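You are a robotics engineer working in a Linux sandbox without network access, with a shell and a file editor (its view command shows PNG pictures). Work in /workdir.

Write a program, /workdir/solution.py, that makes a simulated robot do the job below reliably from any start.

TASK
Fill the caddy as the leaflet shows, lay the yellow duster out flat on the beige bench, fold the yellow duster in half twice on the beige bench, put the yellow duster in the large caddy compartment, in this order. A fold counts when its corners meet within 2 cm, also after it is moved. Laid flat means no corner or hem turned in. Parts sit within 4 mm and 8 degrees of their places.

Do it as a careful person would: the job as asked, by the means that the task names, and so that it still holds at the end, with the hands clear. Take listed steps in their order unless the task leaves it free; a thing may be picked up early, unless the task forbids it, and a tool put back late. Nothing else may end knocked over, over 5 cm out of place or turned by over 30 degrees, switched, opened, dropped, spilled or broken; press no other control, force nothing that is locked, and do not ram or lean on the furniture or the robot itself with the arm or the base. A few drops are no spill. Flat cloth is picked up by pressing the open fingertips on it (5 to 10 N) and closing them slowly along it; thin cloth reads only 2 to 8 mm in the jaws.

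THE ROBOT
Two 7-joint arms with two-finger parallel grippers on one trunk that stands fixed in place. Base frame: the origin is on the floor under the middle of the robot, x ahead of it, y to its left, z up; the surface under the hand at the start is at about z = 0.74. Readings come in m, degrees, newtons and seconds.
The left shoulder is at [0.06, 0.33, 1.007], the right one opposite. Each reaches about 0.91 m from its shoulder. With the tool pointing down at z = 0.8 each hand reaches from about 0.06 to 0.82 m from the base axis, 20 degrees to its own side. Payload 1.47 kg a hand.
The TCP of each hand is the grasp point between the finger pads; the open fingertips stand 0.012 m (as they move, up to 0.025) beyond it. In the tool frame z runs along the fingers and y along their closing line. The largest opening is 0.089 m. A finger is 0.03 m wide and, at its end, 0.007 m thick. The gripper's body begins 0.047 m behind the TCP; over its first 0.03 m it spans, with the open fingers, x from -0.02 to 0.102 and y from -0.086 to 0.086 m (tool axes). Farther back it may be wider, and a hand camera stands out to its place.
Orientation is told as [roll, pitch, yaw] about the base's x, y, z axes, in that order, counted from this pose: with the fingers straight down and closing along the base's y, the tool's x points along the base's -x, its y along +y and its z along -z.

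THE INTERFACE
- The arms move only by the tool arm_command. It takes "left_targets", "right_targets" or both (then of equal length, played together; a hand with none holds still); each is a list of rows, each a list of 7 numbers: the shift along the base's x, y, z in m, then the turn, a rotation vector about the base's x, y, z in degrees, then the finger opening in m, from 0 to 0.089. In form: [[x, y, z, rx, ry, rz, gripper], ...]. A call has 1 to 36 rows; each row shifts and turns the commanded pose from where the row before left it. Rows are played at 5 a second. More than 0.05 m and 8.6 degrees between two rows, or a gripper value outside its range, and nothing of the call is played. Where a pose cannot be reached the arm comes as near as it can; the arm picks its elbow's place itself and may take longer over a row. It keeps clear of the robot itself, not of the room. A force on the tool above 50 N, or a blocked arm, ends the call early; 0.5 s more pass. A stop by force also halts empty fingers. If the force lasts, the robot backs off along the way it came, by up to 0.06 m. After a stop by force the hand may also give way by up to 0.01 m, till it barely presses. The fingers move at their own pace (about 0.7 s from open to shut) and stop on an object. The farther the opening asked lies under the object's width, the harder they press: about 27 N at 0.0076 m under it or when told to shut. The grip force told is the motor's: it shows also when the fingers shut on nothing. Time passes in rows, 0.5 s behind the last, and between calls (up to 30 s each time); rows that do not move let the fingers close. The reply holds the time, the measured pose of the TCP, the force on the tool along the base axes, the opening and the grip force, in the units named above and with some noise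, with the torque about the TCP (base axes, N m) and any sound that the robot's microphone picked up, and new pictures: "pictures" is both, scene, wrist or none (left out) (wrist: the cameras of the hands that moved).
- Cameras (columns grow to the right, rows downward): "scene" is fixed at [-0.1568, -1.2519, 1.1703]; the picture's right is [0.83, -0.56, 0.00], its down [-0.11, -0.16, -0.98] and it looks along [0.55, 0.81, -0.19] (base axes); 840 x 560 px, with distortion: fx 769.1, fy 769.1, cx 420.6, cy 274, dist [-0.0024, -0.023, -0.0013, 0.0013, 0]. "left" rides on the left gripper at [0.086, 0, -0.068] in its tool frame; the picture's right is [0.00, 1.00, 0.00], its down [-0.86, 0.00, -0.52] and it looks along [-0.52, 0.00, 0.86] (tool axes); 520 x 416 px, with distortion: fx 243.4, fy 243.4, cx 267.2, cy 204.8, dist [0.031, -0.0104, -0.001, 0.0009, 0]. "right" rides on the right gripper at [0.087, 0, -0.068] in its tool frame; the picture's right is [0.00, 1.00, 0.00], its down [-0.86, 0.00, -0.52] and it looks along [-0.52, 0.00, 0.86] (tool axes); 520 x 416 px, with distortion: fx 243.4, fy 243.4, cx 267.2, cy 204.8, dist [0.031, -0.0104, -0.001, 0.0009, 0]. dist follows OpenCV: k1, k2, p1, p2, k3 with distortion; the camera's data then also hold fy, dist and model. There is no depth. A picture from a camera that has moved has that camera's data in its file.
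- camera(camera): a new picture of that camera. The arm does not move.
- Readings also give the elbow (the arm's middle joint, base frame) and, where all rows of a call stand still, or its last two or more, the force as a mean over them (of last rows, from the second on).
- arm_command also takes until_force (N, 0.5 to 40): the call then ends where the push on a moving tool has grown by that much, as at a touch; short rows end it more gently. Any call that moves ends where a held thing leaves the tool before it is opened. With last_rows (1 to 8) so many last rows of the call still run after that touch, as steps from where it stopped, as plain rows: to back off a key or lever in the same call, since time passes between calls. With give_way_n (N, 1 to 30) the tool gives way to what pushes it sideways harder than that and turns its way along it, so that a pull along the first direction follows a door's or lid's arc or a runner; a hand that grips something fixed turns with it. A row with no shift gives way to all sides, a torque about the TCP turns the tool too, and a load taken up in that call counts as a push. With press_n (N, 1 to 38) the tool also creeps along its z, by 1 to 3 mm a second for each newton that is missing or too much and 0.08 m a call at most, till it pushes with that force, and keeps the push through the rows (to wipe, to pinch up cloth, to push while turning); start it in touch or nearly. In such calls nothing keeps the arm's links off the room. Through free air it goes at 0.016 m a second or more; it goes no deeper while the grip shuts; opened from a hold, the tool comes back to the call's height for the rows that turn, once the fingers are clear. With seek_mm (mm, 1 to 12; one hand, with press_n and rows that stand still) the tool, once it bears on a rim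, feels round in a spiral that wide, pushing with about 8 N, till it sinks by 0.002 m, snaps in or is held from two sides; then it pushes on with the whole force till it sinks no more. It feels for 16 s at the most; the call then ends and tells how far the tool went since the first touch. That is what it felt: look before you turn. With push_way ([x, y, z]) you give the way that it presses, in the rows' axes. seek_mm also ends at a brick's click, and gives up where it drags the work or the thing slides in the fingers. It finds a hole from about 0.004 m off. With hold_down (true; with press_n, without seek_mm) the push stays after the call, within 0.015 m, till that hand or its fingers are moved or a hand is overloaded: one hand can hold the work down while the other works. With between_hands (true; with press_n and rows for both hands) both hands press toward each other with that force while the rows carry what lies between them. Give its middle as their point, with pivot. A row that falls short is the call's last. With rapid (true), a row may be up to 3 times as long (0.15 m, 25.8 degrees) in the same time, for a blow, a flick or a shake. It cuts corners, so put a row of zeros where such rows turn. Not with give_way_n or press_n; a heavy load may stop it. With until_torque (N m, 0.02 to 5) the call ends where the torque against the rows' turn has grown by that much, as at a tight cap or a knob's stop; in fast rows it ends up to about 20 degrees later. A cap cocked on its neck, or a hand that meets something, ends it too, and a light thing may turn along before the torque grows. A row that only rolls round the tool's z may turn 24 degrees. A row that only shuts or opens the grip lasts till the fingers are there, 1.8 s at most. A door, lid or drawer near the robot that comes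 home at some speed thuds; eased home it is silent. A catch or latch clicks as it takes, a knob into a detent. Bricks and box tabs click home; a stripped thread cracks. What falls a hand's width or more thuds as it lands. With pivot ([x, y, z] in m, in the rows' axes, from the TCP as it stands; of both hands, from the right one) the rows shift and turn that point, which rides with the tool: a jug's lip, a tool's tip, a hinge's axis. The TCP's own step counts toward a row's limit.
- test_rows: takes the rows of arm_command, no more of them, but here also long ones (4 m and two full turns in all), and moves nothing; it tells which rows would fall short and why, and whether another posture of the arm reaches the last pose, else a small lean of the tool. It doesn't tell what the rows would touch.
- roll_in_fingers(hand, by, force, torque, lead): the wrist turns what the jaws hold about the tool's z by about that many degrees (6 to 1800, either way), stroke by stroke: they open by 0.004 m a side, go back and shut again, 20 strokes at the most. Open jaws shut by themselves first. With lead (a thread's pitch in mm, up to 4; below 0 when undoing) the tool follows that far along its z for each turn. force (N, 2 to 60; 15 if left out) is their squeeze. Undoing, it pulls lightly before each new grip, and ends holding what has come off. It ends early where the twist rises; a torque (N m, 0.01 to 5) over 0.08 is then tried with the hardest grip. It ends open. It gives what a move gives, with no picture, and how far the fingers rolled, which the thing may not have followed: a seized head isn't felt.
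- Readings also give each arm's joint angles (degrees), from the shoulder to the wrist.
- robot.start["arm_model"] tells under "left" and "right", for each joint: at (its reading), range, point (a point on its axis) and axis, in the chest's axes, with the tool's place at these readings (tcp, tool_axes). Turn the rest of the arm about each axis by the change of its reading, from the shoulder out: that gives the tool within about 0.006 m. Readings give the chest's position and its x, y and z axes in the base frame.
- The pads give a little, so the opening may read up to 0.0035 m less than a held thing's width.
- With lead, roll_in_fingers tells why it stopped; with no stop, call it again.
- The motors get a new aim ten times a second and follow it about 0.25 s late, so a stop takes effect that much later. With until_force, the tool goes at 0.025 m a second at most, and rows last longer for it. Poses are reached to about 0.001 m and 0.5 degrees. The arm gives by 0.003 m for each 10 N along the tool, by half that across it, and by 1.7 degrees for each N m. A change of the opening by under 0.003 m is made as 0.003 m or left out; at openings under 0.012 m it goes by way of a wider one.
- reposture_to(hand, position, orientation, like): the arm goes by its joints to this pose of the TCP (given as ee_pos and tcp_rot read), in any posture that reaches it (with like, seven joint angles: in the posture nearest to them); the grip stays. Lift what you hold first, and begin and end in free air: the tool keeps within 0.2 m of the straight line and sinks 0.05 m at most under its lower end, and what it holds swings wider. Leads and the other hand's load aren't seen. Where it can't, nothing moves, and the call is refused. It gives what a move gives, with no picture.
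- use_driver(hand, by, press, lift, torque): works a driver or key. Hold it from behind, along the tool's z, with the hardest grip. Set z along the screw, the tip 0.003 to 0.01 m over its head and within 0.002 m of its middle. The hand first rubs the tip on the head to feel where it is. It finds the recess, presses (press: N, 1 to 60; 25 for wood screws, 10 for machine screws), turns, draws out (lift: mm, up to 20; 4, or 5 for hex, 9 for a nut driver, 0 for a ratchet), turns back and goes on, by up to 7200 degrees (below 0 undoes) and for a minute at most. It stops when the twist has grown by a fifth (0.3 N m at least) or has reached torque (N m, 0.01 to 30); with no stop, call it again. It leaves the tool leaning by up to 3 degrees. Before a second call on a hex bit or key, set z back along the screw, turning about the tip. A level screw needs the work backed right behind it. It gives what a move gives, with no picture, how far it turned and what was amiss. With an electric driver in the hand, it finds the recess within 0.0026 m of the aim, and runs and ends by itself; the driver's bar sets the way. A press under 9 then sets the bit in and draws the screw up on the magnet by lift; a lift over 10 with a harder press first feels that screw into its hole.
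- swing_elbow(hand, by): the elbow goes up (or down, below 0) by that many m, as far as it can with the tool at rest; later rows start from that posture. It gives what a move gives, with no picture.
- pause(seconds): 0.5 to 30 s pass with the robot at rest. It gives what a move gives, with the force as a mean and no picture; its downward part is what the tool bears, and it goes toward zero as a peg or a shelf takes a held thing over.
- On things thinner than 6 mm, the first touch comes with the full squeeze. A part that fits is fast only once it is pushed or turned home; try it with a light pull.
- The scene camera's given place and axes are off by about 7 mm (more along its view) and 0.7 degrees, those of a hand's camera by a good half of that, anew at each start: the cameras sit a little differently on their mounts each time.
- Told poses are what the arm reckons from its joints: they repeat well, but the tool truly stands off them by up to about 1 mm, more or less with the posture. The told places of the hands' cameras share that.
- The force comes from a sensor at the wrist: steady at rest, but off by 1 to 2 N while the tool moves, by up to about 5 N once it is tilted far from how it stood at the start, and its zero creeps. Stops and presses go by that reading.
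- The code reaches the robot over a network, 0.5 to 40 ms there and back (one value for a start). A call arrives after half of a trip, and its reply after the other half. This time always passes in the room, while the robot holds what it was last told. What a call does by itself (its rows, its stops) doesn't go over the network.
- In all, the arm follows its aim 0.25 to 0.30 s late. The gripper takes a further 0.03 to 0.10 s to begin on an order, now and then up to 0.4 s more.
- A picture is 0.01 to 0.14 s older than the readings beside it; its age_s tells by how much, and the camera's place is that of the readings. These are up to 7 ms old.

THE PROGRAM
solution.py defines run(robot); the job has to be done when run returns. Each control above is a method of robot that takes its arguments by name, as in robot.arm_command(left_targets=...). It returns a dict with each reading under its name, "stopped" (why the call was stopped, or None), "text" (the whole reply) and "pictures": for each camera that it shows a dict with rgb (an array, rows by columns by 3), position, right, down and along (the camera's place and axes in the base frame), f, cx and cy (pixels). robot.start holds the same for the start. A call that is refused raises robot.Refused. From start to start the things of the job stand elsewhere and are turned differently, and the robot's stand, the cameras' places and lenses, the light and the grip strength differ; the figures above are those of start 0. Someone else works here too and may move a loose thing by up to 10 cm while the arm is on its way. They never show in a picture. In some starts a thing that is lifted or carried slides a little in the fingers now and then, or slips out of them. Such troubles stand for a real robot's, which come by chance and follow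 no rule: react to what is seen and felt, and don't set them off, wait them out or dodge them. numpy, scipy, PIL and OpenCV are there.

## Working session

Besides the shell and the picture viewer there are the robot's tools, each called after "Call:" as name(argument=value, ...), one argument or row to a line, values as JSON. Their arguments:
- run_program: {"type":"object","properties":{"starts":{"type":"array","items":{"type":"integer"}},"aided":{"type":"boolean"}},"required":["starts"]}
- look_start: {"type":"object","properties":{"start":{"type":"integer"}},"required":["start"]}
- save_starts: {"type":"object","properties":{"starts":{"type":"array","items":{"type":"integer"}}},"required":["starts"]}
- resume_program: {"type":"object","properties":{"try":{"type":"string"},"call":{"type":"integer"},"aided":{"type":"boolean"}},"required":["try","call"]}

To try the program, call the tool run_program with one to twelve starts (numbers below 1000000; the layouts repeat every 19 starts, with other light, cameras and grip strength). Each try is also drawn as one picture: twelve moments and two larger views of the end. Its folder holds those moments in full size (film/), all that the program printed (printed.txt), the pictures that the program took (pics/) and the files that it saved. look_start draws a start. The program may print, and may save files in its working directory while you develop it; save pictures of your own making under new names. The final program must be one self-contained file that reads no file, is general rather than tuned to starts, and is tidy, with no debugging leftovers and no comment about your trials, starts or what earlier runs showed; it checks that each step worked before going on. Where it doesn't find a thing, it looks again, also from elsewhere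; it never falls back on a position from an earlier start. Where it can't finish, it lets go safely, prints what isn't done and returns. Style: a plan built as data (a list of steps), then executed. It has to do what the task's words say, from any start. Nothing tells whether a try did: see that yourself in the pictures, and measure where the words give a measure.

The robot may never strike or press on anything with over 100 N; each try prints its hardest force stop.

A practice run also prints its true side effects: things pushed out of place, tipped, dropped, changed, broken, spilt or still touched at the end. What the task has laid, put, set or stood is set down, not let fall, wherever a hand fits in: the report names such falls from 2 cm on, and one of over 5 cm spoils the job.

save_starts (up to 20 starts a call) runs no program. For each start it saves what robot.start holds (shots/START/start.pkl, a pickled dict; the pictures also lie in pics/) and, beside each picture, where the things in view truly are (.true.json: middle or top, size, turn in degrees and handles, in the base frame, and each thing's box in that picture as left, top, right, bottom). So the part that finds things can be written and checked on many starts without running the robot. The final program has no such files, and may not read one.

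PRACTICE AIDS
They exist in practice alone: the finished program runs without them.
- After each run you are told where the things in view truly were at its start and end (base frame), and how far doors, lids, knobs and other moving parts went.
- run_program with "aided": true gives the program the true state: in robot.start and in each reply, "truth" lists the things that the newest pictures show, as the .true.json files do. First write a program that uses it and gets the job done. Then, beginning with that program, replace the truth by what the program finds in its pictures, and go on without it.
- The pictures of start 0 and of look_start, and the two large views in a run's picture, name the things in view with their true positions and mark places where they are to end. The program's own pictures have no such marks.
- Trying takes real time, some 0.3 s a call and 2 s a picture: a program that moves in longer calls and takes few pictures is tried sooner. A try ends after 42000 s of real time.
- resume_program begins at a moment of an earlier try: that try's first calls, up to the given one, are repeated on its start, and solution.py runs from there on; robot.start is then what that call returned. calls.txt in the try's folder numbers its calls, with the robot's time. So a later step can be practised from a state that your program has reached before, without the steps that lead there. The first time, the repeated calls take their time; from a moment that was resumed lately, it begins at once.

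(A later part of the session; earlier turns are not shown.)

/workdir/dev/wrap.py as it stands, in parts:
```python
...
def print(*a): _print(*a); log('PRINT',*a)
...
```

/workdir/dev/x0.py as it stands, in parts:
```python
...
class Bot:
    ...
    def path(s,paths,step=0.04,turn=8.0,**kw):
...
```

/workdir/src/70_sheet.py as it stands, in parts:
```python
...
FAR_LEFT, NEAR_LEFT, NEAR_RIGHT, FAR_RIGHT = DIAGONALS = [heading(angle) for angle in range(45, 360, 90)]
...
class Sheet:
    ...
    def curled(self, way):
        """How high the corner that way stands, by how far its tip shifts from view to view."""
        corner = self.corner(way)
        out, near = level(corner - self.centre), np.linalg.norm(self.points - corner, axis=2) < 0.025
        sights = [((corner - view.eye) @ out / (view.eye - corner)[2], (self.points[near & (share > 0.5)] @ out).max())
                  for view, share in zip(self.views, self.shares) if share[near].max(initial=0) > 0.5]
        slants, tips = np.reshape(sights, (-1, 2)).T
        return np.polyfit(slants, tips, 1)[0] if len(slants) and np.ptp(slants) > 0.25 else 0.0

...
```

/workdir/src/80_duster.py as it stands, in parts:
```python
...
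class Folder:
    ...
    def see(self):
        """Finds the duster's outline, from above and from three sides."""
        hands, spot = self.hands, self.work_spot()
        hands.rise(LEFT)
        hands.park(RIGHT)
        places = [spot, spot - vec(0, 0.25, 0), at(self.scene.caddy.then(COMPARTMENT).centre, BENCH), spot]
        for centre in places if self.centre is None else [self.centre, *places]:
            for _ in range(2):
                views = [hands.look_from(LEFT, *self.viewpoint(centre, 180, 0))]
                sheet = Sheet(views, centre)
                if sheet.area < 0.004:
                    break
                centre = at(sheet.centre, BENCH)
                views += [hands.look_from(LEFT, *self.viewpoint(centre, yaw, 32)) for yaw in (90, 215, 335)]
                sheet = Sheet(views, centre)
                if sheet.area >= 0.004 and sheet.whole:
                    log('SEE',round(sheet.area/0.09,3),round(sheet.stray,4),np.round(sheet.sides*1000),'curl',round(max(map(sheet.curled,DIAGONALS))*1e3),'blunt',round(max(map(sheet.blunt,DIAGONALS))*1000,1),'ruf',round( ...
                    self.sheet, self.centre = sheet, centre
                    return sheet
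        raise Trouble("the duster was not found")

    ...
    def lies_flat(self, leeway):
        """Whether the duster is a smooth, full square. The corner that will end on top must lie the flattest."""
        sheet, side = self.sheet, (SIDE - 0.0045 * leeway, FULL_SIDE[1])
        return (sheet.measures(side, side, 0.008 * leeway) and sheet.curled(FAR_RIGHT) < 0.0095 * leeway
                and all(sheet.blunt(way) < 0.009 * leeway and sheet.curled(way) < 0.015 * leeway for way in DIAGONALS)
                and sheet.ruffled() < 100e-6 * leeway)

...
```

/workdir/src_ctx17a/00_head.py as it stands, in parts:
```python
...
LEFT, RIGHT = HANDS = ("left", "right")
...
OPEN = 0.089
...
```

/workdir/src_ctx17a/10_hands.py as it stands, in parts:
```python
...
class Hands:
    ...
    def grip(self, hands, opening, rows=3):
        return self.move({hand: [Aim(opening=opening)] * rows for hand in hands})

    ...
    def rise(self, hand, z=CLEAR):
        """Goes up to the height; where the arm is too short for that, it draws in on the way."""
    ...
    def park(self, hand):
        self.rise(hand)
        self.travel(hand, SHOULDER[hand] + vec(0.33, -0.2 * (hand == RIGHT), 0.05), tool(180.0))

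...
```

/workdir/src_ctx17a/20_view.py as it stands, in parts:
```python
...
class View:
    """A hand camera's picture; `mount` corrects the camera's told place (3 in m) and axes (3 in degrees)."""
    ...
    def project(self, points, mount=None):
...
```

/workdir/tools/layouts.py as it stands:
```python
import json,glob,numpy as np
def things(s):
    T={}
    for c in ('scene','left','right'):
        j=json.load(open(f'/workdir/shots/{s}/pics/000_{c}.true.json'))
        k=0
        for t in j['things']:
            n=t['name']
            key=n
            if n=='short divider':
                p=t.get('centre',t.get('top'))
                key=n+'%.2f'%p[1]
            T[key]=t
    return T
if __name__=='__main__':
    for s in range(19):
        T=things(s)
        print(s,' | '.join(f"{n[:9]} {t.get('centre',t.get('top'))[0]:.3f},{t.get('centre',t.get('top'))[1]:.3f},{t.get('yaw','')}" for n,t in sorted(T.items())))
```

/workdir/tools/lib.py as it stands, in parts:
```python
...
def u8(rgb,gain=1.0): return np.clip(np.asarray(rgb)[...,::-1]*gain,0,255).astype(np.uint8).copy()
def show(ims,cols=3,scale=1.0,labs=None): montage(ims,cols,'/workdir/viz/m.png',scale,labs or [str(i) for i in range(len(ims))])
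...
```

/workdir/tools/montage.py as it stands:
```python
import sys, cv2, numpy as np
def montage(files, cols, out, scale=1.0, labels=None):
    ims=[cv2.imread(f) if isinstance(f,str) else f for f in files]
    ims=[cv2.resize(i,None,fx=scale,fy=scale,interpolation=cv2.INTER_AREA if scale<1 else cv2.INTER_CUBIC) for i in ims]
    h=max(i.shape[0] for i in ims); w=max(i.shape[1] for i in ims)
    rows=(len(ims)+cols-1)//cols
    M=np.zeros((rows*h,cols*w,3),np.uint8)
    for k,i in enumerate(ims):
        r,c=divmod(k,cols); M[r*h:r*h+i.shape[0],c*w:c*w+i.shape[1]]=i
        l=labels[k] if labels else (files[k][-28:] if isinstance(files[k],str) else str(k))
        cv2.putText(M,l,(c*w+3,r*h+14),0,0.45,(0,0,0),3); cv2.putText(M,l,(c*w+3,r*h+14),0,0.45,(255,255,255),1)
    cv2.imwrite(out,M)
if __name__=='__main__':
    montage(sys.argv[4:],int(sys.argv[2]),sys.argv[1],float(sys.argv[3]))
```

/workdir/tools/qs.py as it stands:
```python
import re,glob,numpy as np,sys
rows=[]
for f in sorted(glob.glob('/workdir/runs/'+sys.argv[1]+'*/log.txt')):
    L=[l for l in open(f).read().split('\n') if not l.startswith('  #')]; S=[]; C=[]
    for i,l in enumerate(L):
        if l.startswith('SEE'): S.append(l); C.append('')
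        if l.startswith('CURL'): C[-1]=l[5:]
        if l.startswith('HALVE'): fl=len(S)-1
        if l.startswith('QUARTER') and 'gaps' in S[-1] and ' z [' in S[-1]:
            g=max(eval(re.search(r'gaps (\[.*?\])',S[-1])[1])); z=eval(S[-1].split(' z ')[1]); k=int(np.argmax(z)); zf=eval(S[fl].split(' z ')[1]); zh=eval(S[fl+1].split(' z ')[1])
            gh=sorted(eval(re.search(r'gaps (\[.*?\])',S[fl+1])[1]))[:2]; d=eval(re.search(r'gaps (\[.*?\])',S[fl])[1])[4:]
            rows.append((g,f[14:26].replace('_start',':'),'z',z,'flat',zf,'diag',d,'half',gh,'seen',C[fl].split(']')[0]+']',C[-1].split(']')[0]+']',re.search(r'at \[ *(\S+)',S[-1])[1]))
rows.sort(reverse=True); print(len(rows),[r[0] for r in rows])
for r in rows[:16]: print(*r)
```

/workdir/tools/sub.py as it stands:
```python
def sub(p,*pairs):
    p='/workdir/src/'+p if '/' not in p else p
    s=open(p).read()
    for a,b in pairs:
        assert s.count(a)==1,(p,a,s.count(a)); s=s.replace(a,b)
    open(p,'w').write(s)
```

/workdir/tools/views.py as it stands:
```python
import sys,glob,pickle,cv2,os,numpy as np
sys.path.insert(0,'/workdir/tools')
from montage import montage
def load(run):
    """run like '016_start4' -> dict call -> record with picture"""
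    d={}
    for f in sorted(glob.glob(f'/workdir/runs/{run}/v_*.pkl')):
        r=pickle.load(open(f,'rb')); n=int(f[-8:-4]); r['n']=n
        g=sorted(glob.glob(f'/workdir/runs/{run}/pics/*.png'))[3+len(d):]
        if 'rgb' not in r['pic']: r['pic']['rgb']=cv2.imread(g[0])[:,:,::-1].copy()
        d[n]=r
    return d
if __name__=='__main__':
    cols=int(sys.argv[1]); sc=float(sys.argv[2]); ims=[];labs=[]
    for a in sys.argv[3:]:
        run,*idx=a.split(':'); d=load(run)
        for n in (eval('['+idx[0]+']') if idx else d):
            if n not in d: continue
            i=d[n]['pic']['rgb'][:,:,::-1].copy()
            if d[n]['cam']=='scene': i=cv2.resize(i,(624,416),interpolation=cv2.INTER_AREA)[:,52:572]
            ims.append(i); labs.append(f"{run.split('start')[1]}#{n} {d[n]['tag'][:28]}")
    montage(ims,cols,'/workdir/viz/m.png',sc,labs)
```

```bash
cd /workdir && python - <<'EOF'
import pickle,numpy as np
rows=pickle.load(open('/tmp/curl2.pkl','rb'))
np.set_printoptions(precision=2,suppress=True,linewidth=220)
for k in range(5):
    R=[r for r in rows if r[1]==k]
    sp=[np.nanmax(np.array(r[4])[:,0])-np.nanmin(np.array(r[4])[:,0]) for r in R]
    e=np.array([r[3]-r[2] for r in R])
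    print(k,len(R),'spread',np.percentile(sp,[0,10,50,90,100]),'err',np.percentile(e,[0,10,50,90,100]))
for r in sorted([r for r in rows if r[1]==3],key=lambda r:-r[2])[:24]:
    s=np.array(r[4]); print(r[0],round(r[2]),round(r[3]),s[:,0],s[:,1]*1000,s[:,2])
EOF
```

```text
0 41 spread [0.27 0.56 0.64 0.9  0.92] err [-11.78  -1.12   0.     1.16   1.93]
1 41 spread [0.14 0.28 0.45 0.58 0.72] err [-4.17 -2.19  0.    0.07  1.85]
2 41 spread [0.09 0.56 0.68 0.9  0.92] err [-3.74 -2.45 -0.67  0.72  4.38]
3 41 spread [0.24 0.37 0.56 0.7  0.73] err [-10.    -2.99  -0.31   1.65   6.01]
4 32 spread [0.42 0.55 0.81 0.91 0.92] err [-17.51  -9.31  -3.74  -1.     0.18]
091:549#1269 12 11 [0.67 0.42 0.74 0.98] [ 1.35 -1.48  2.03  4.88] [0. 0. 0. 0.]
091:542#315 10 0 [0.64 0.4  0.49  nan] [4.04 0.52 1.89  nan] [0. 0. 0. 1.]
091:549#1217 10 10 [0.67 0.42 0.74 0.98] [ 0.69 -1.43  0.67  4.22] [0. 0. 0. 0.]
091:549#862 9 5 [0.66 0.43 0.77 0.99] [2.47 0.37 1.96 5.99] [0.   0.   0.   0.01]
091:549#1373 9 9 [0.67 0.42 0.74 0.98] [ 1.8  -1.04  1.76  3.92] [0. 0. 0. 0.]
091:549#888 7 9 [0.68 0.42 0.72 0.98] [ 2.75 -0.02  2.57  4.9 ] [0. 0. 0. 0.]
090:524#489 7 9 [0.65 0.32 0.44 0.9 ] [ 5.07  2.26  1.51 -2.64] [0.   0.   0.   0.84]
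091:543#343 6 9 [0.66 0.32 0.44 0.9 ] [ 3.75  0.93  0.2  -4.69] [0.   0.   0.   0.88]
090:526#625 6 7 [0.64 0.17 0.43 0.9 ] [ 2.54 -0.99 -0.24 -6.82] [0.   0.   0.   0.86]
089:517#785 4 4 [0.63 0.32 0.62 1.  ] [ 1.86  0.44 -0.28  3.27] [0. 0. 0. 0.]
089:513#339 3 1 [0.65 0.4  0.86 0.98] [ 0.09 -0.61 -0.61  0.09] [0. 0. 0. 0.]
091:551#317 2 0 [0.67 0.41 0.85 0.97] [-0.4  -1.8  -1.11 -1.8 ] [0. 0. 0. 0.]
090:524#463 2 3 [0.66 0.33 0.44 0.91] [-0.19 -0.89 -1.62 -6.44] [0.   0.   0.   0.82]
089:517#527 2 2 [0.61 0.3  0.68 0.98] [1.17 0.55 0.71 1.95] [0. 0. 0. 0.]
089:512#346 1 1 [0.66 0.44 0.72 0.9 ] [-2.26 -2.97 -2.97 -7.18] [0.   0.   0.   0.78]
091:544#299 0 0 [0.68 0.42 0.72  nan] [-3.48 -3.48 -3.48   nan] [0. 0. 0. 1.]
091:545#305 0 0 [0.77 0.34 0.56 0.92] [-1.49 -1.49 -2.28 -5.54] [0.   0.   0.   0.72]
091:543#317 0 2 [0.66 0.33 0.45 0.9 ] [ -2.05  -2.75  -2.76 -10.52] [0.   0.   0.   0.87]
091:546#381 0 0 [0.65 0.3  0.44 0.97] [-0.71 -0.71 -3.53 -2.12] [0. 0. 0. 0.]
091:549#343 0 0 [0.67 0.41 0.79 0.96] [-4.32 -4.32 -4.17 -4.17] [0.   0.   0.   0.35]
091:549#616 0 -1 [0.67 0.43 0.75 0.99] [-3.53 -3.53 -5.65 -3.53] [0. 0. 0. 0.]
091:549#1052 0 -1 [0.66 0.42 0.75 0.99] [-2.82 -2.12 -3.52 -2.82] [0. 0. 0. 0.]
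091:549#1243 0 -3 [0.75 0.45 0.72 1.02] [-4.25 -4.4  -4.55 -6.11] [0. 0. 0. 0.]
091:549#1295 0 0 [0.67 0.43 0.75 0.99] [-3.8  -3.8  -5.21 -3.8 ] [0. 0. 0. 0.]
```

```bash
cd /workdir && python - <<'EOF'
import sys
sys.path.insert(0,'tools')
from sub import sub
sub('70_sheet.py',("np.ptp(slants) > 0.25","np.ptp(slants) > 0.2"))
sub('80_duster.py',("""        hands.rise(LEFT)
        hands.park(RIGHT)
        places =""","""        hands.rise(LEFT)
        hands.grip([LEFT], OPEN, 1)
        hands.park(RIGHT)
        places ="""),("sheet.curled(FAR_RIGHT) < 0.0095 * leeway","sheet.curled(FAR_RIGHT) < 0.008 * leeway"))
EOF
tools/final.sh; python tools/names.py; tools/b.sh; python tools/qs.py '09' | cut -c1-220
```

```text
2494 solution.py
unused []
lines 2494 long []
20 [75, 39, 32, 22, 19, 15, 13, 13, 12, 12, 9, 9, 9, 9, 8, 8, 7, 6, 6, 6]
75 091:549 z [6, 12, 0, 0] flat [0, 0, 0, 12] diag [432, 428] half [10, 73] seen [13, 0, 0, -1] [1, 8, 26, 3] 0.512
39 091:549 z [3, 13, 0, 2] flat [0, 7, 3, 0] diag [434, 423] half [9, 35] seen [4, 0, -1, 8] [3, 4, 18, 13] 0.514
32 090:526 z [0, 1, 3, 0] flat [0, 0, 0, 7] diag [428, 415] half [16, 30] seen [7, 0, 0, 0] [1, 16, 11, 15] 0.57
22 091:542 z [0, 19, 1, 2] flat [0, 10, 0, 0] diag [436, 420] half [6, 11] seen [0, 0, 0, 0] [1, 5, 0, 0] 0.712
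19 091:549 z [2, 17, 0, 1] flat [0, 9, 1, 0] diag [431, 429] half [4, 5] seen [1, 0, 0, 9] [3, 9, 9, 28] 0.518
15 090:526 z [0, 2, 6, 12] flat [0, 0, 0, 6] diag [424, 424] half [3, 4] seen [0, 0, -1, 6] [5, 5, 5, 2] 0.561
13 091:543 z [3, 10, 0, 2] flat [0, 6, 11, 0] diag [433, 426] half [5, 7] seen [10, -1, -1, 7] [3, 6, 6, 2] 0.615
13 090:529 z [0, 6, 2, 1] flat [0, 0, 6, 0] diag [427, 425] half [6, 6] seen [0, -2, 5, 0] [1, 7, 0, 0] 0.511
12 090:528 z [0, 5, 3, 2] flat [0, 0, 15, 0] diag [429, 423] half [9, 15] seen [1, -3, 13, 6] [4, 6, 4, 6] 0.612
12 090:524 z [3, 9, 0, 2] flat [0, 7, 12, 0] diag [433, 424] half [6, 7] seen [12, 1, -1, 9] [4, 8, 10, 7] 0.616
9 091:550 z [1, 3, 5, 0] flat [0, 1, 0, 0] diag [430, 415] half [8, 8] seen [0, 0, 0, -5] [4, 8, 0, 0] 0.663
9 091:546 z [5, 3, 2, 0] flat [0, 0, 0, 2] diag [431, 423] half [4, 7] seen [2, 0, -2, -1] [4, 4, 8, 1] 0.512
9 091:545 z [2, 3, 5, 0] flat [0, 0, 0, 7] diag [428, 410] half [6, 9] seen [7, -2, -2, 1] [4, 7, 12, 3] 0.563
9 090:527 z [5, 3, 2, 0] flat [0, 0, 0, 4] diag [432, 424] half [5, 7] seen [5, 0, -3, 0] [4, 7, 7, 3] 0.514
8 091:551 z [0, 7, 3, 2] flat [0, 2, 4, 0] diag [427, 431] half [3, 8] seen [0, 0, 2, 0] [3, 0, 0, -1] 0.661
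8 091:549 z [4, 3, 2, 0] flat [0, 0, 0, 12] diag [432, 420] half [7, 8] seen [12, 0, 0, -2] [3, 6, 10, 1] 0.515
```

Call:
run_program(
  starts=[541,542,547,548,549,552,553,554],
  aided=true,
)

```text
start 541: the program ran to its end; ended at 1100 s after 653 calls; force stops 0; side effects: none; picture: runs/093_start541/film.png
truly, at the start (base frame, m): caddy middle [0.562, 0.346, 0.765], turned -89.0 degrees; long divider middle [0.394, 0.36, 0.765], turned -90.0 degrees; short divider middle [0.429, 0.426, 0.765], turned -90.0 degrees; short divider middle [0.429, 0.294, 0.765], turned -90.0 degrees; glass spray bottle middle [0.318, 0.144, 0.816], turned 154.0 degrees; cream cleaner bottle middle [0.401, 0.561, 0.811], turned 145.0 degrees; pink sponge middle [0.344, 0.295, 0.77], turned -81.0 degrees; yellow duster middle [0.504, -0.068, 0.756], its own corners [[0.578, -0.021, 0.741], [0.619, -0.115, 0.741], [0.399, -0.081, 0.741], [0.487, 0.032, 0.741]], 36% lying open; beige bench top [0.58, -0.33, 0.74], turned -90.0 degrees; large caddy compartment top [0.561, 0.4, 0.743], turned -89.0 degrees; leaflet middle [0.784, 0.344, 0.873], turned -91.0 degrees
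truly, at the end (base frame, m): caddy middle [0.562, 0.345, 0.765], turned -89.0 degrees; long divider middle [0.563, 0.299, 0.766], turned -179.0 degrees; short divider middle [0.529, 0.243, 0.766], turned 91.0 degrees; short divider middle [0.597, 0.244, 0.766], turned -89.0 degrees; glass spray bottle middle [0.633, 0.246, 0.82], turned -90.0 degrees; cream cleaner bottle middle [0.564, 0.245, 0.815], turned -90.0 degrees; pink sponge middle [0.496, 0.244, 0.774], turned -89.0 degrees; yellow duster middle [0.558, 0.405, 0.748], its own corners [[0.493, 0.465, 0.763], [0.482, 0.471, 0.745], [0.483, 0.476, 0.747], [0.494, 0.471, 0.765]], 27% lying open; beige bench top [0.58, -0.33, 0.74], turned -90.0 degrees; large caddy compartment top [0.561, 0.399, 0.743], turned -89.0 degrees
The job is done.

start 542: the program ran to its end; ended at 715 s after 448 calls; force stops 0; side effects: none; picture: runs/093_start542/film.png
truly, at the start (base frame, m): caddy middle [0.712, 0.426, 0.765], turned -92.0 degrees; long divider middle [0.544, 0.41, 0.765], turned -90.0 degrees; short divider middle [0.579, 0.476, 0.765], turned -90.0 degrees; short divider middle [0.579, 0.344, 0.765], turned -90.0 degrees; glass spray bottle middle [0.473, 0.32, 0.816], turned 35.0 degrees; cream cleaner bottle middle [0.522, 0.608, 0.811], turned 111.0 degrees; pink sponge middle [0.476, 0.415, 0.77], turned -88.0 degrees; yellow duster middle [0.682, -0.03, 0.755], its own corners [[0.761, 0.038, 0.741], [0.803, -0.065, 0.741], [0.58, -0.041, 0.741], [0.642, 0.094, 0.741]], 40% lying open; beige bench top [0.73, -0.28, 0.74], turned -90.0 degrees; large caddy compartment top [0.714, 0.48, 0.743], turned -92.0 degrees
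truly, at the end (base frame, m): caddy middle [0.712, 0.427, 0.765], turned -92.0 degrees; long divider middle [0.711, 0.381, 0.766], turned 178.0 degrees; short divider middle [0.674, 0.328, 0.766], turned -92.0 degrees; short divider middle [0.742, 0.324, 0.766], turned -92.0 degrees; glass spray bottle middle [0.777, 0.324, 0.82], turned -94.0 degrees; cream cleaner bottle middle [0.708, 0.326, 0.815], turned -92.0 degrees; pink sponge middle [0.641, 0.328, 0.774], turned -92.0 degrees; yellow duster middle [0.711, 0.486, 0.748], its own corners [[0.634, 0.555, 0.745], [0.639, 0.548, 0.75], [0.636, 0.555, 0.748], [0.637, 0.549, 0.747]], 27% lying open; beige bench top [0.73, -0.28, 0.74], turned -90.0 degrees; large caddy compartment top [0.715, 0.481, 0.743], turned -92.0 degrees
The job is done.

start 547: the program ran to its end; ended at 807 s after 504 calls; force stops 0; side effects: none; picture: runs/093_start547/film.png
truly, at the start (base frame, m): caddy middle [0.62, 0.41, 0.765], turned -90.0 degrees; long divider middle [0.444, 0.41, 0.765], turned -90.0 degrees; short divider middle [0.479, 0.476, 0.765], turned -90.0 degrees; short divider middle [0.479, 0.344, 0.765], turned -90.0 degrees; glass spray bottle middle [0.393, 0.277, 0.816], turned 11.0 degrees; cream cleaner bottle middle [0.452, 0.6, 0.811], turned 1.0 degrees; pink sponge middle [0.375, 0.454, 0.77], turned 114.0 degrees; yellow duster middle [0.498, -0.036, 0.755], its own corners [[0.552, 0.03, 0.745], [0.612, -0.047, 0.741], [0.406, -0.166, 0.741], [0.433, 0.079, 0.741]], 38% lying open; beige bench top [0.63, -0.28, 0.74], turned -90.0 degrees; large caddy compartment top [0.62, 0.464, 0.743], turned -90.0 degrees
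truly, at the end (base frame, m): caddy middle [0.62, 0.408, 0.765], turned -90.0 degrees; long divider middle [0.62, 0.363, 0.766], turned -180.0 degrees; short divider middle [0.586, 0.308, 0.766], turned -90.0 degrees; short divider middle [0.654, 0.307, 0.766], turned 91.0 degrees; glass spray bottle middle [0.69, 0.308, 0.82], turned -96.0 degrees; cream cleaner bottle middle [0.621, 0.307, 0.815], turned -88.0 degrees; pink sponge middle [0.553, 0.308, 0.774], turned -90.0 degrees; yellow duster middle [0.616, 0.466, 0.748], its own corners [[0.537, 0.529, 0.745], [0.542, 0.529, 0.752], [0.54, 0.535, 0.747], [0.539, 0.525, 0.747]], 27% lying open; beige bench top [0.63, -0.28, 0.74], turned -90.0 degrees; large caddy compartment top [0.62, 0.462, 0.743], turned -90.0 degrees
The job is done.

start 548: the program ran to its end; ended at 724 s after 460 calls; force stops 0; side effects: none; picture: runs/093_start548/film.png
truly, at the start (base frame, m): caddy middle [0.52, 0.51, 0.765], turned -90.0 degrees; long divider middle [0.344, 0.51, 0.765], turned -90.0 degrees; short divider middle [0.379, 0.576, 0.765], turned -90.0 degrees; short divider middle [0.379, 0.444, 0.765], turned -90.0 degrees; glass spray bottle middle [0.271, 0.252, 0.816], turned 86.0 degrees; cream cleaner bottle middle [0.278, 0.668, 0.811], turned -139.0 degrees; pink sponge middle [0.374, 0.703, 0.77], turned 97.0 degrees; yellow duster middle [0.469, 0.072, 0.756], its own corners [[0.544, 0.152, 0.741], [0.591, 0.053, 0.741], [0.354, 0.055, 0.743], [0.439, 0.182, 0.741]], 38% lying open; beige bench top [0.53, -0.18, 0.74], turned -90.0 degrees; large caddy compartment top [0.52, 0.564, 0.743], turned -90.0 degrees
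truly, at the end (base frame, m): caddy middle [0.519, 0.51, 0.765], turned -90.0 degrees; long divider middle [0.519, 0.465, 0.766], turned 180.0 degrees; short divider middle [0.485, 0.41, 0.766], turned -90.0 degrees; short divider middle [0.553, 0.409, 0.766], turned -90.0 degrees; glass spray bottle middle [0.587, 0.41, 0.82], turned -90.0 degrees; cream cleaner bottle middle [0.519, 0.412, 0.815], turned -90.0 degrees; pink sponge middle [0.451, 0.411, 0.774], turned -90.0 degrees; yellow duster middle [0.525, 0.567, 0.748], its own corners [[0.447, 0.636, 0.745], [0.456, 0.628, 0.752], [0.454, 0.637, 0.749], [0.45, 0.63, 0.748]], 27% lying open; beige bench top [0.53, -0.18, 0.74], turned -90.0 degrees; large caddy compartment top [0.519, 0.564, 0.743], turned -90.0 degrees; folded blue t-shirt middle [0.38, -0.86, 0.771], turned -89.0 degrees; folded blue t-shirt middle [0.39, -0.855, 0.75], turned -91.0 degrees; leaflet middle [0.734, 0.51, 0.873], turned -90.0 degrees
The job is done.

start 549: the program ran to its end; ended at 871 s after 553 calls; force stops 0; side effects: none; picture: runs/093_start549/film.png
truly, at the start (base frame, m): caddy middle [0.513, 0.381, 0.765], turned -91.0 degrees; long divider middle [0.344, 0.36, 0.765], turned -90.0 degrees; short divider middle [0.379, 0.426, 0.765], turned -90.0 degrees; short divider middle [0.379, 0.294, 0.765], turned -90.0 degrees; glass spray bottle middle [0.29, 0.2, 0.816], turned 93.0 degrees; cream cleaner bottle middle [0.282, 0.455, 0.811], turned 11.0 degrees; pink sponge middle [0.294, 0.306, 0.77], turned -90.0 degrees; yellow duster middle [0.421, -0.046, 0.754], its own corners [[0.487, 0.004, 0.741], [0.531, -0.067, 0.748], [0.316, -0.07, 0.741], [0.348, 0.083, 0.741]],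 41% lying open; beige bench top [0.53, -0.33, 0.74], turned -90.0 degrees; large caddy compartment top [0.514, 0.435, 0.743], turned -91.0 degrees; leaflet middle [0.736, 0.365, 0.873], turned -90.0 degrees
truly, at the end (base frame, m): caddy middle [0.513, 0.382, 0.765], turned -91.0 degrees; long divider middle [0.512, 0.336, 0.766], turned 179.0 degrees; short divider middle [0.477, 0.282, 0.766], turned 89.0 degrees; short divider middle [0.545, 0.281, 0.766], turned -91.0 degrees; glass spray bottle middle [0.58, 0.282, 0.82], turned -91.0 degrees; cream cleaner bottle middle [0.511, 0.282, 0.815], turned -89.0 degrees; pink sponge middle [0.444, 0.283, 0.774], turned -91.0 degrees; yellow duster middle [0.517, 0.439, 0.748], its own corners [[0.448, 0.512, 0.747], [0.448, 0.51, 0.745], [0.449, 0.51, 0.752], [0.45, 0.512, 0.748]], 27% lying open; beige bench top [0.53, -0.33, 0.74], turned -90.0 degrees; large caddy compartment top [0.514, 0.436, 0.743], turned -91.0 degrees; leaflet middle [0.736, 0.365, 0.873], turned -90.0 degrees
The job is done.

start 552: the program ran to its end; ended at 649 s after 429 calls; force stops 0; side effects: none; picture: runs/093_start552/film.png
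truly, at the start (base frame, m): caddy middle [0.52, 0.41, 0.765], turned -90.0 degrees; long divider middle [0.344, 0.41, 0.765], turned -90.0 degrees; short divider middle [0.379, 0.476, 0.765], turned -90.0 degrees; short divider middle [0.379, 0.344, 0.765], turned -90.0 degrees; glass spray bottle middle [0.267, 0.348, 0.816], turned -33.0 degrees; cream cleaner bottle middle [0.356, 0.6, 0.811], turned -24.0 degrees; pink sponge middle [0.293, 0.475, 0.77], turned -78.0 degrees; yellow duster middle [0.482, -0.068, 0.754], its own corners [[0.515, 0.018, 0.741], [0.594, -0.031, 0.745], [0.425, -0.221, 0.741], [0.361, 0.003, 0.741]], 40% lying open; beige bench top [0.53, -0.28, 0.74], turned -90.0 degrees; large caddy compartment top [0.52, 0.464, 0.743], turned -90.0 degrees; leaflet middle [0.734, 0.41, 0.873], turned -90.0 degrees
truly, at the end (base frame, m): caddy middle [0.521, 0.411, 0.765], turned -90.0 degrees; long divider middle [0.521, 0.365, 0.766], turned -179.0 degrees; short divider middle [0.488, 0.309, 0.766], turned -89.0 degrees; short divider middle [0.556, 0.31, 0.766], turned 91.0 degrees; glass spray bottle middle [0.59, 0.312, 0.82], turned -91.0 degrees; cream cleaner bottle middle [0.522, 0.31, 0.815], turned -91.0 degrees; pink sponge middle [0.454, 0.31, 0.774], turned -90.0 degrees; yellow duster middle [0.515, 0.469, 0.748], its own corners [[0.439, 0.537, 0.747], [0.444, 0.539, 0.747], [0.443, 0.536, 0.751], [0.44, 0.536, 0.745]], 26% lying open; beige bench top [0.53, -0.28, 0.74], turned -90.0 degrees; large caddy compartment top [0.521, 0.465, 0.743], turned -90.0 degrees; leaflet middle [0.734, 0.41, 0.873], turned -90.0 degrees
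The job is done.

start 553: the program ran to its end; ended at 721 s after 465 calls; force stops 0; side effects: none; picture: runs/093_start553/film.png
truly, at the start (base frame, m): caddy middle [0.67, 0.46, 0.765], turned -90.0 degrees; long divider middle [0.494, 0.46, 0.765], turned -90.0 degrees; short divider middle [0.529, 0.526, 0.765], turned -90.0 degrees; short divider middle [0.529, 0.394, 0.765], turned -90.0 degrees; glass spray bottle middle [0.426, 0.304, 0.816], turned 151.0 degrees; cream cleaner bottle middle [0.435, 0.617, 0.811], turned 155.0 degrees; pink sponge middle [0.424, 0.471, 0.77], turned -117.0 degrees; yellow duster middle [0.633, 0.038, 0.753], its own corners [[0.687, 0.105, 0.741], [0.752, 0.04, 0.741], [0.507, 0.006, 0.741], [0.592, 0.151, 0.741]], 39% lying open; beige bench top [0.68, -0.23, 0.74], turned -90.0 degrees; large caddy compartment top [0.67, 0.514, 0.743], turned -90.0 degrees
truly, at the end (base frame, m): caddy middle [0.671, 0.46, 0.765], turned -90.0 degrees; long divider middle [0.671, 0.414, 0.766], turned -180.0 degrees; short divider middle [0.638, 0.359, 0.766], turned -90.0 degrees; short divider middle [0.705, 0.359, 0.766], turned -90.0 degrees; glass spray bottle middle [0.74, 0.359, 0.82], turned -88.0 degrees; cream cleaner bottle middle [0.672, 0.359, 0.815], turned -90.0 degrees; pink sponge middle [0.604, 0.358, 0.774], turned -90.0 degrees; yellow duster middle [0.667, 0.518, 0.748], its own corners [[0.587, 0.585, 0.745], [0.597, 0.58, 0.753], [0.595, 0.586, 0.753], [0.597, 0.582, 0.747]], 27% lying open; beige bench top [0.68, -0.23, 0.74], turned -90.0 degrees; large caddy compartment top [0.671, 0.514, 0.743], turned -90.0 degrees
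The job is done.

start 554: the program ran to its end; ended at 988 s after 621 calls; force stops 0; side effects: none; picture: runs/093_start554/film.png
truly, at the start (base frame, m): caddy middle [0.561, 0.49, 0.765], turned -89.0 degrees; long divider middle [0.394, 0.46, 0.765], turned -90.0 degrees; short divider middle [0.429, 0.526, 0.765], turned -90.0 degrees; short divider middle [0.429, 0.394, 0.765], turned -90.0 degrees; glass spray bottle middle [0.333, 0.311, 0.816], turned -95.0 degrees; cream cleaner bottle middle [0.34, 0.668, 0.811], turned 144.0 degrees; pink sponge middle [0.332, 0.466, 0.77], turned -115.0 degrees; yellow duster middle [0.487, 0.067, 0.755], its own corners [[0.545, 0.135, 0.741], [0.602, 0.048, 0.741], [0.378, 0.067, 0.741], [0.434, 0.191, 0.741]], 37% lying open; beige bench top [0.58, -0.23, 0.74], turned -90.0 degrees; large caddy compartment top [0.56, 0.544, 0.743], turned -89.0 degrees
truly, at the end (base frame, m): caddy middle [0.563, 0.488, 0.765], turned -89.0 degrees; long divider middle [0.564, 0.442, 0.766], turned -179.0 degrees; short divider middle [0.531, 0.386, 0.766], turned -89.0 degrees; short divider middle [0.599, 0.387, 0.766], turned -89.0 degrees; glass spray bottle middle [0.633, 0.387, 0.82], turned -87.0 degrees; cream cleaner bottle middle [0.565, 0.387, 0.815], turned -88.0 degrees; pink sponge middle [0.498, 0.385, 0.774], turned -90.0 degrees; yellow duster middle [0.564, 0.545, 0.748], its own corners [[0.485, 0.612, 0.745], [0.486, 0.612, 0.747], [0.49, 0.611, 0.749], [0.494, 0.606, 0.758]], 27% lying open; beige bench top [0.58, -0.23, 0.74], turned -90.0 degrees; large caddy compartment top [0.562, 0.542, 0.743], turned -89.0 degrees
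Could not fold the duster in half: the duster's corners do not meet.
The job is done.
```

```bash
cd /workdir && python tools/sum.py 093 2>&1 | cut -c1-250 | head -40; grep -v '^  #' runs/093_start541/log.txt | sed -n '/STEP lay/,$p' | cut -c1-230 | head -90; grep -n "peek" runs/093_start541/log.txt
```

```text
541 fit 1.5mm 1.0° @375 .. F ...... 3/11/0/0 H8 w2.7 Q22 w4.8 S23 (s4 153 r0) {done} 1100
542 fit 1.1mm 2.0° @339 .. 0/0/0/0 H7 w2.9 Q10 w4.8 S10 (s3 154 r6) {done} 715
547 fit 2.2mm 6.0° @419 . 0/2/5/8 0/0/1/0 H6 w2.9 Q11 w4.7 S10 (s3 152 r183) {done} 807
548 fit 2.3mm 0.0° @352 .. 0/0/1/0 H8 w2.7 Q13 w4.4 S14 (s7 155 r37) {done} 724
549 fit 1.7mm 2.0° @489 .. 0/5/0/0 H4 w2.9 Q10 w4.4 S7 (s3 153 r115) {done} 871
552 fit 1.8mm 1.0° @326 . 0/4/0/7 H7 w2.9 Q6 w4.5 S7 (s3 153 r109) {done} 649
553 fit 1.9mm 2.0° @352 .. 0/0/0/0 H9 w2.9 Q12 w4.4 S14 (s5 157 r75) {done} 721
554 fit 1.9mm 2.0° @401 .. 0/0/0/0 H8 {!fold D in half: D's corners do not meet.} @591 .. 0/0/0/3 H7 w2.7 Q15 w4.5 S17 (s5 152 r0) {done} 988
STEP lay the duster out flat
SEE 0.335 0.0329 [221.  82. 220. 207.] curl 19 blunt 36.1 ruf 7501 open 0.36 top 0.792 gaps [103, 223, 143, 105, 189, 198] at [ 0.521 -0.046] z [0, 0, 0, 0]
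CURL [19, 0, 0, -1] ([0, 0, 0, 0], 0.36)
PAIR 0.016 0.14 -2 (0, 0) c0:38 c2:44
PINCH [0.0027, 0.0024] [array([ 0.5, -2. , -0.5]), array([ 2.4,  1.8, -2.1])]
STRETCH 0.2148
SEE 0.316 0.0543 [ 96. 320. 167. 191.] curl 14 blunt 20.3 ruf 4477 open 0.35 top 0.785 gaps [216, 109, 187, 213, 312, 172] at [ 0.656 -0.309] z [0, 0, 0, 0]
CURL [0, 0, 0, 14] ([0, 0, 0, 0], 0.35)
FETCH {'right': (0.643,-0.332,100)}
PINCH [0.0109] [array([ 2.9,  0.1, -3.9])]
SETDOWN right open 0.31 top 0.786 gaps [214, 102, 189, 182, 312, 140] at [ 0.655 -0.308] z [8, 0, 3, 0]
SEE 0.202 0.0215 [207.  88. 180. 105.] curl 48 blunt 27.9 ruf 2124 open 0.24 top 0.809 gaps [66, 135, 89, 162, 201, 105] at [ 0.485 -0.078] z [0, 0, 0, 0]
CURL [1, 18, 28, 48] ([0, 0, 0, 0], 0.24)
PAIR 0.034 0.143 36 (0, 0) c2:46 c1:49
PINCH [0.0061, 0.0156] [array([ 1.2, -1.3, -0.3]), array([1.7, 1.6, 2.6])]
STRETCH 0.1316
SEE 0.274 0.0183 [113. 162. 149. 230.] curl 26 blunt 18.6 ruf 4198 open 0.28 top 0.791 gaps [43, 141, 126, 89, 107, 74] at [ 0.599 -0.081] z [1, 0, 0, 0]
CURL [3, 1, 22, 26] ([0, 0, 1, 0], 0.28)
PAIR 0.016 0.137 108 (0, 0) c2:35 c1:30
PINCH [0.0027, 0.0041] [array([ 3.2, -1. , -2.2]), array([2.6, 1.2, 1.7])]
STRETCH 0.1851
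SEE 0.313 0.0257 [ 82. 211. 200. 201.] curl 22 blunt 30.5 ruf 4435 open 0.33 top 0.778 gaps [41, 202, 201, 75, 184, 103] at [ 0.598 -0.107] z [25, 3, 15, 0]
CURL [8, 8, 0, 22] ([15, 15, 0, 3], 0.33)
PAIR 0.034 0.136 59 (0, 0) c2:50 c3:23
PINCH [0.0085, 0.0014] [array([ 2.6, -2.5,  1.3]), array([ 0.9,  0.6, -1.7])]
SETDOWN left open 0.12 top 1.047 gaps [263, 194, 183, 265, 368, 258] at [ 0.364 -0.064] z [2, 97, 290, 261]
SEE 0.227 0.0382 [283. 158. 111. 153.] curl 19 blunt 26.5 ruf 3387 open 0.26 top 0.801 gaps [81, 253, 215, 43, 197, 109] at [ 0.452 -0.063] z [0, 19, 9, 0]
CURL [13, 3, 19, 13] ([9, 0, 19, 9], 0.26)
PAIR 0.02 0.179 179 (180, 0) c1:39 c2:36
PINCH [0.0092, 0.0037] [array([ 1.1, -1.5,  3.4]), array([ 2.2,  0.1, -1.6])]
STRETCH 0.2134
SEE 0.505 0.0407 [221. 322. 256. 104.] curl 8 blunt 29.4 ruf 8338 open 0.5 top 0.787 gaps [129, 292, 284, 129, 262, 258] at [ 0.578 -0.041] z [0, 0, 5, 16]
CURL [0, 8, 2, 6] ([0, 16, 5, 5], 0.5)
PAIR 0.034 0.183 79 (0, 0) c1:63 c2:66
PINCH [0.0024, 0.0048] [array([ 0.6, -1.4, -1.8]), array([ 1.9,  1.2, -1.5])]
STRETCH 0.1876
SEE 0.779 0.0168 [288. 301. 289. 203.] curl 13 blunt 10.1 ruf 3768 open 0.77 top 0.766 gaps [296, 286, 283, 181, 407, 323] at [ 0.566 -0.058] z [0, 0, 14, 16]
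CURL [-4, 0, 10, 13] ([0, 0, 16, 14], 0.77)
PAIR 0.018000000000000002 0.188 4 (0, 180) c1:55 c0:55
PINCH [0.0037, 0.0027] [array([ 1.4, -2.4, -2.5]), array([ 3.4,  0.5, -2. ])]
STRETCH 0.1925
SEE 1.011 0.0039 [303. 300. 300. 301.] curl 9 blunt 5.2 ruf 0 open 0.98 top 0.752 gaps [297, 298, 298, 302, 430, 415] at [ 0.53  -0.096] z [3, 11, 0, 0]
CURL [9, 2, -1, 2] ([11, 0, 0, 3], 0.98)
STEP fold the duster in half
HALVE 8 0 (0, 0) {'left': (0.506,0.032,-79), 'right': (0.555,-0.226,101)} {'left': (0.524,0.051,-90), 'right': (0.524,-0.211,90)}
PINCH [0.0037, 0.0048] [array([ 1.4, -1.3, -0.8]), array([ 2.1,  0.1, -0.3])]
SEE 0.517 0.0074 [151. 304. 152. 306.] curl 8 blunt 8.8 ruf 0 open 0.51 top 0.751 gaps [299, 6, 298, 8, 303, 294] at [ 0.388 -0.078] z [0, 0, 1, 0]
CURL [1, -2, 0, 8] ([0, 1, 0, 0], 0.51)
PEEK halved open 0.51 top 0.751 gaps [299, 6, 298, 8, 303, 294] [[3, -152, 0], [2, 147, 0], [-2, 151, 1], [-3, -147, 0]]
STEP fold the duster in half again
SIDE (457.6,-231.6,89.08) 0.3047 -0.1782
SLIDE (460.0,-79.2,89.08) (406.7,0.0,0.00) 179.07958005929692
SEE 0.517 0.0082 [304. 152. 304. 152.] curl 9 blunt 11.3 ruf 0 open 0.52 top 0.75 gaps [300, 5, 298, 7, 303, 295] at [0.407 0.073] z [-7, 0, 2, -5]
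CURL [0, -9, 9, 1] ([2, -7, -7, 0], 0.52)
SIDE (254.7,-0.8,0.34) 0.3041 0.0247
PEEK edge open 0.52 top 0.75 gaps [300, 5, 298, 7, 303, 295] [[-152, -6, -7], [148, 1, 0], [151, 4, 2], [-147, -1, -5]]
TAKE 0.0027 21.0
SEE 0.264 0.0052 [150. 153. 157. 156.] curl 8 blunt 6.7 ruf 0 open 0.27 top 0.761 gaps [21, 5, 18, 5, 22, 18] at [0.561 0.072] z [20, 0, 1, 18]
CURL [6, 2, 8, 3] ([1, 20, 20, 1], 0.27)
QUARTER (156.2,-14.0,-1.24) 0.3047
PEEK quartered open 0.27 top 0.761 gaps [21, 5, 18, 5, 22, 18] [[-5, -3, 20], [1, 1, 0], [5, 3, 1], [-1, -1, 18]]
STEP put the duster in the large compartment
SIDE (486.8,78.0,-89.55) 0.1541 -0.2075
SLIDE (487.5,0.9,-89.55) (331.4,20.0,0.00) 90.44825289343731
SEE 0.266 0.0045 [155. 150. 155. 157.] curl 9 blunt 6.0 ruf 0 open 0.27 top 0.76 gaps [22, 5, 18, 5, 22, 19] at [0.258 0.095] z [19, -2, 0, 17]
CURL [2, 5, 2, 9] ([0, 0, 19, 19], 0.27)
SIDE (251.3,22.0,0.16) 0.1549 0.0281
PEEK edge open 0.27 top 0.76 gaps [22, 5, 18, 5, 22, 19] [[2, -5, 19], [0, 1, -2], [-2, 5, 0], [1, -1, 17]]
TAKE 0.0048 21.1
caddy 1 0.95
CADDY (561.4,344.2,0.90) (562.0,345.0,1.00) 0.0044
caddy 3 1.0
PEEK stowed open 0.27 top 0.765 gaps [22, 5, 22, 6, 22, 23] [[5, -6, 22], [-6, 0, 4], [-5, 5, 6], [6, 0, 24]]
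STOWED 0.258 0.0039 [153. 149. 153. 152.] ruf 0 [[-74.0, -74.0], [79.0, -69.0], [77.0, 80.0], [-75.0, 78.0]] open 0.27 top 0.765 gaps [22, 5, 22, 6, 22, 23] at [0.488 0.471] z [22, 4, 6, 24]
STEP check the caddy once more
caddy 3 0.98
follow sponge 3 0.99 (495.0,243.5,1.08,z3) (1.0,0.5,-0.08)
SITS sponge (-0.4,0.4,0.05) true (0.0,0.5,0.00)
follow cream cleaner 3 0.92 (564.2,244.1,0.97,z3) (-0.1,0.9,-0.97)
label 0.97
SITS cream cleaner (0.9,-0.2,-0.03) true (0.3,0.3,-1.00)
follow glass spray 3 0.63 (633.0,245.9,0.97,z3) (0.0,0.1,-0.97)
label 1.75
SITS glass spray (2.0,0.4,-0.03) true (1.5,0.1,-1.00)
PRINT The job is done.
712:  #546 camera scene peek<halve<execute
743:  #570 camera scene peek<take_side<quarter
772:  #594 camera scene peek<quarter<execute
802:  #617 camera scene peek<take_side<stow
831:  #641 camera scene peek<check_stowed<stow
```

```bash
cd /workdir && sed -n '743,773p' runs/093_start541/log.txt | cut -c1-200 | grep -n camera; cat > /tmp/a.py <<'EOF'
import sys; sys.path.insert(0,'/workdir/tools')
from lib import *
d='/workdir/runs/093_start541'
ld=lambda n:pickle.load(open(d+'/v_%04d.pkl'%n,'rb'))
ims=[];labs=[]
for n in (546,570,594,584,587,590,593,617):
    try: r=ld(n)
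    except Exception as e: print(n,e); continue
    t=[t for t in r['truth'] if t['name']=='yellow duster'][0]
    v=View(r['pic'],np.zeros(6),np.ones(3),[]); p=v.project(np.array([t['centre']]))[0]
    s=70 if r['cam']=='scene' else 90
    im=u8(r['pic']['rgb']); im=cv2.getRectSubPix(im,(2*s,int(1.5*s)),(float(p[0]),float(p[1]))); ims.append(cv2.resize(im,(480,360),interpolation=cv2.INTER_CUBIC)); labs.append(str(n))
show(ims,4,1.0,labs)
EOF
python /tmp/a.py
```

```text
1:  #570 camera scene peek<take_side<quarter
5:  #573 camera left unmoved<hover<take_side
17:  #584 camera left look_from<see<quarter
20:  #587 camera left look_from<see<quarter
23:  #590 camera left look_from<see<quarter
26:  #593 camera left look_from<see<quarter
30:  #594 camera scene peek<quarter<execute
```

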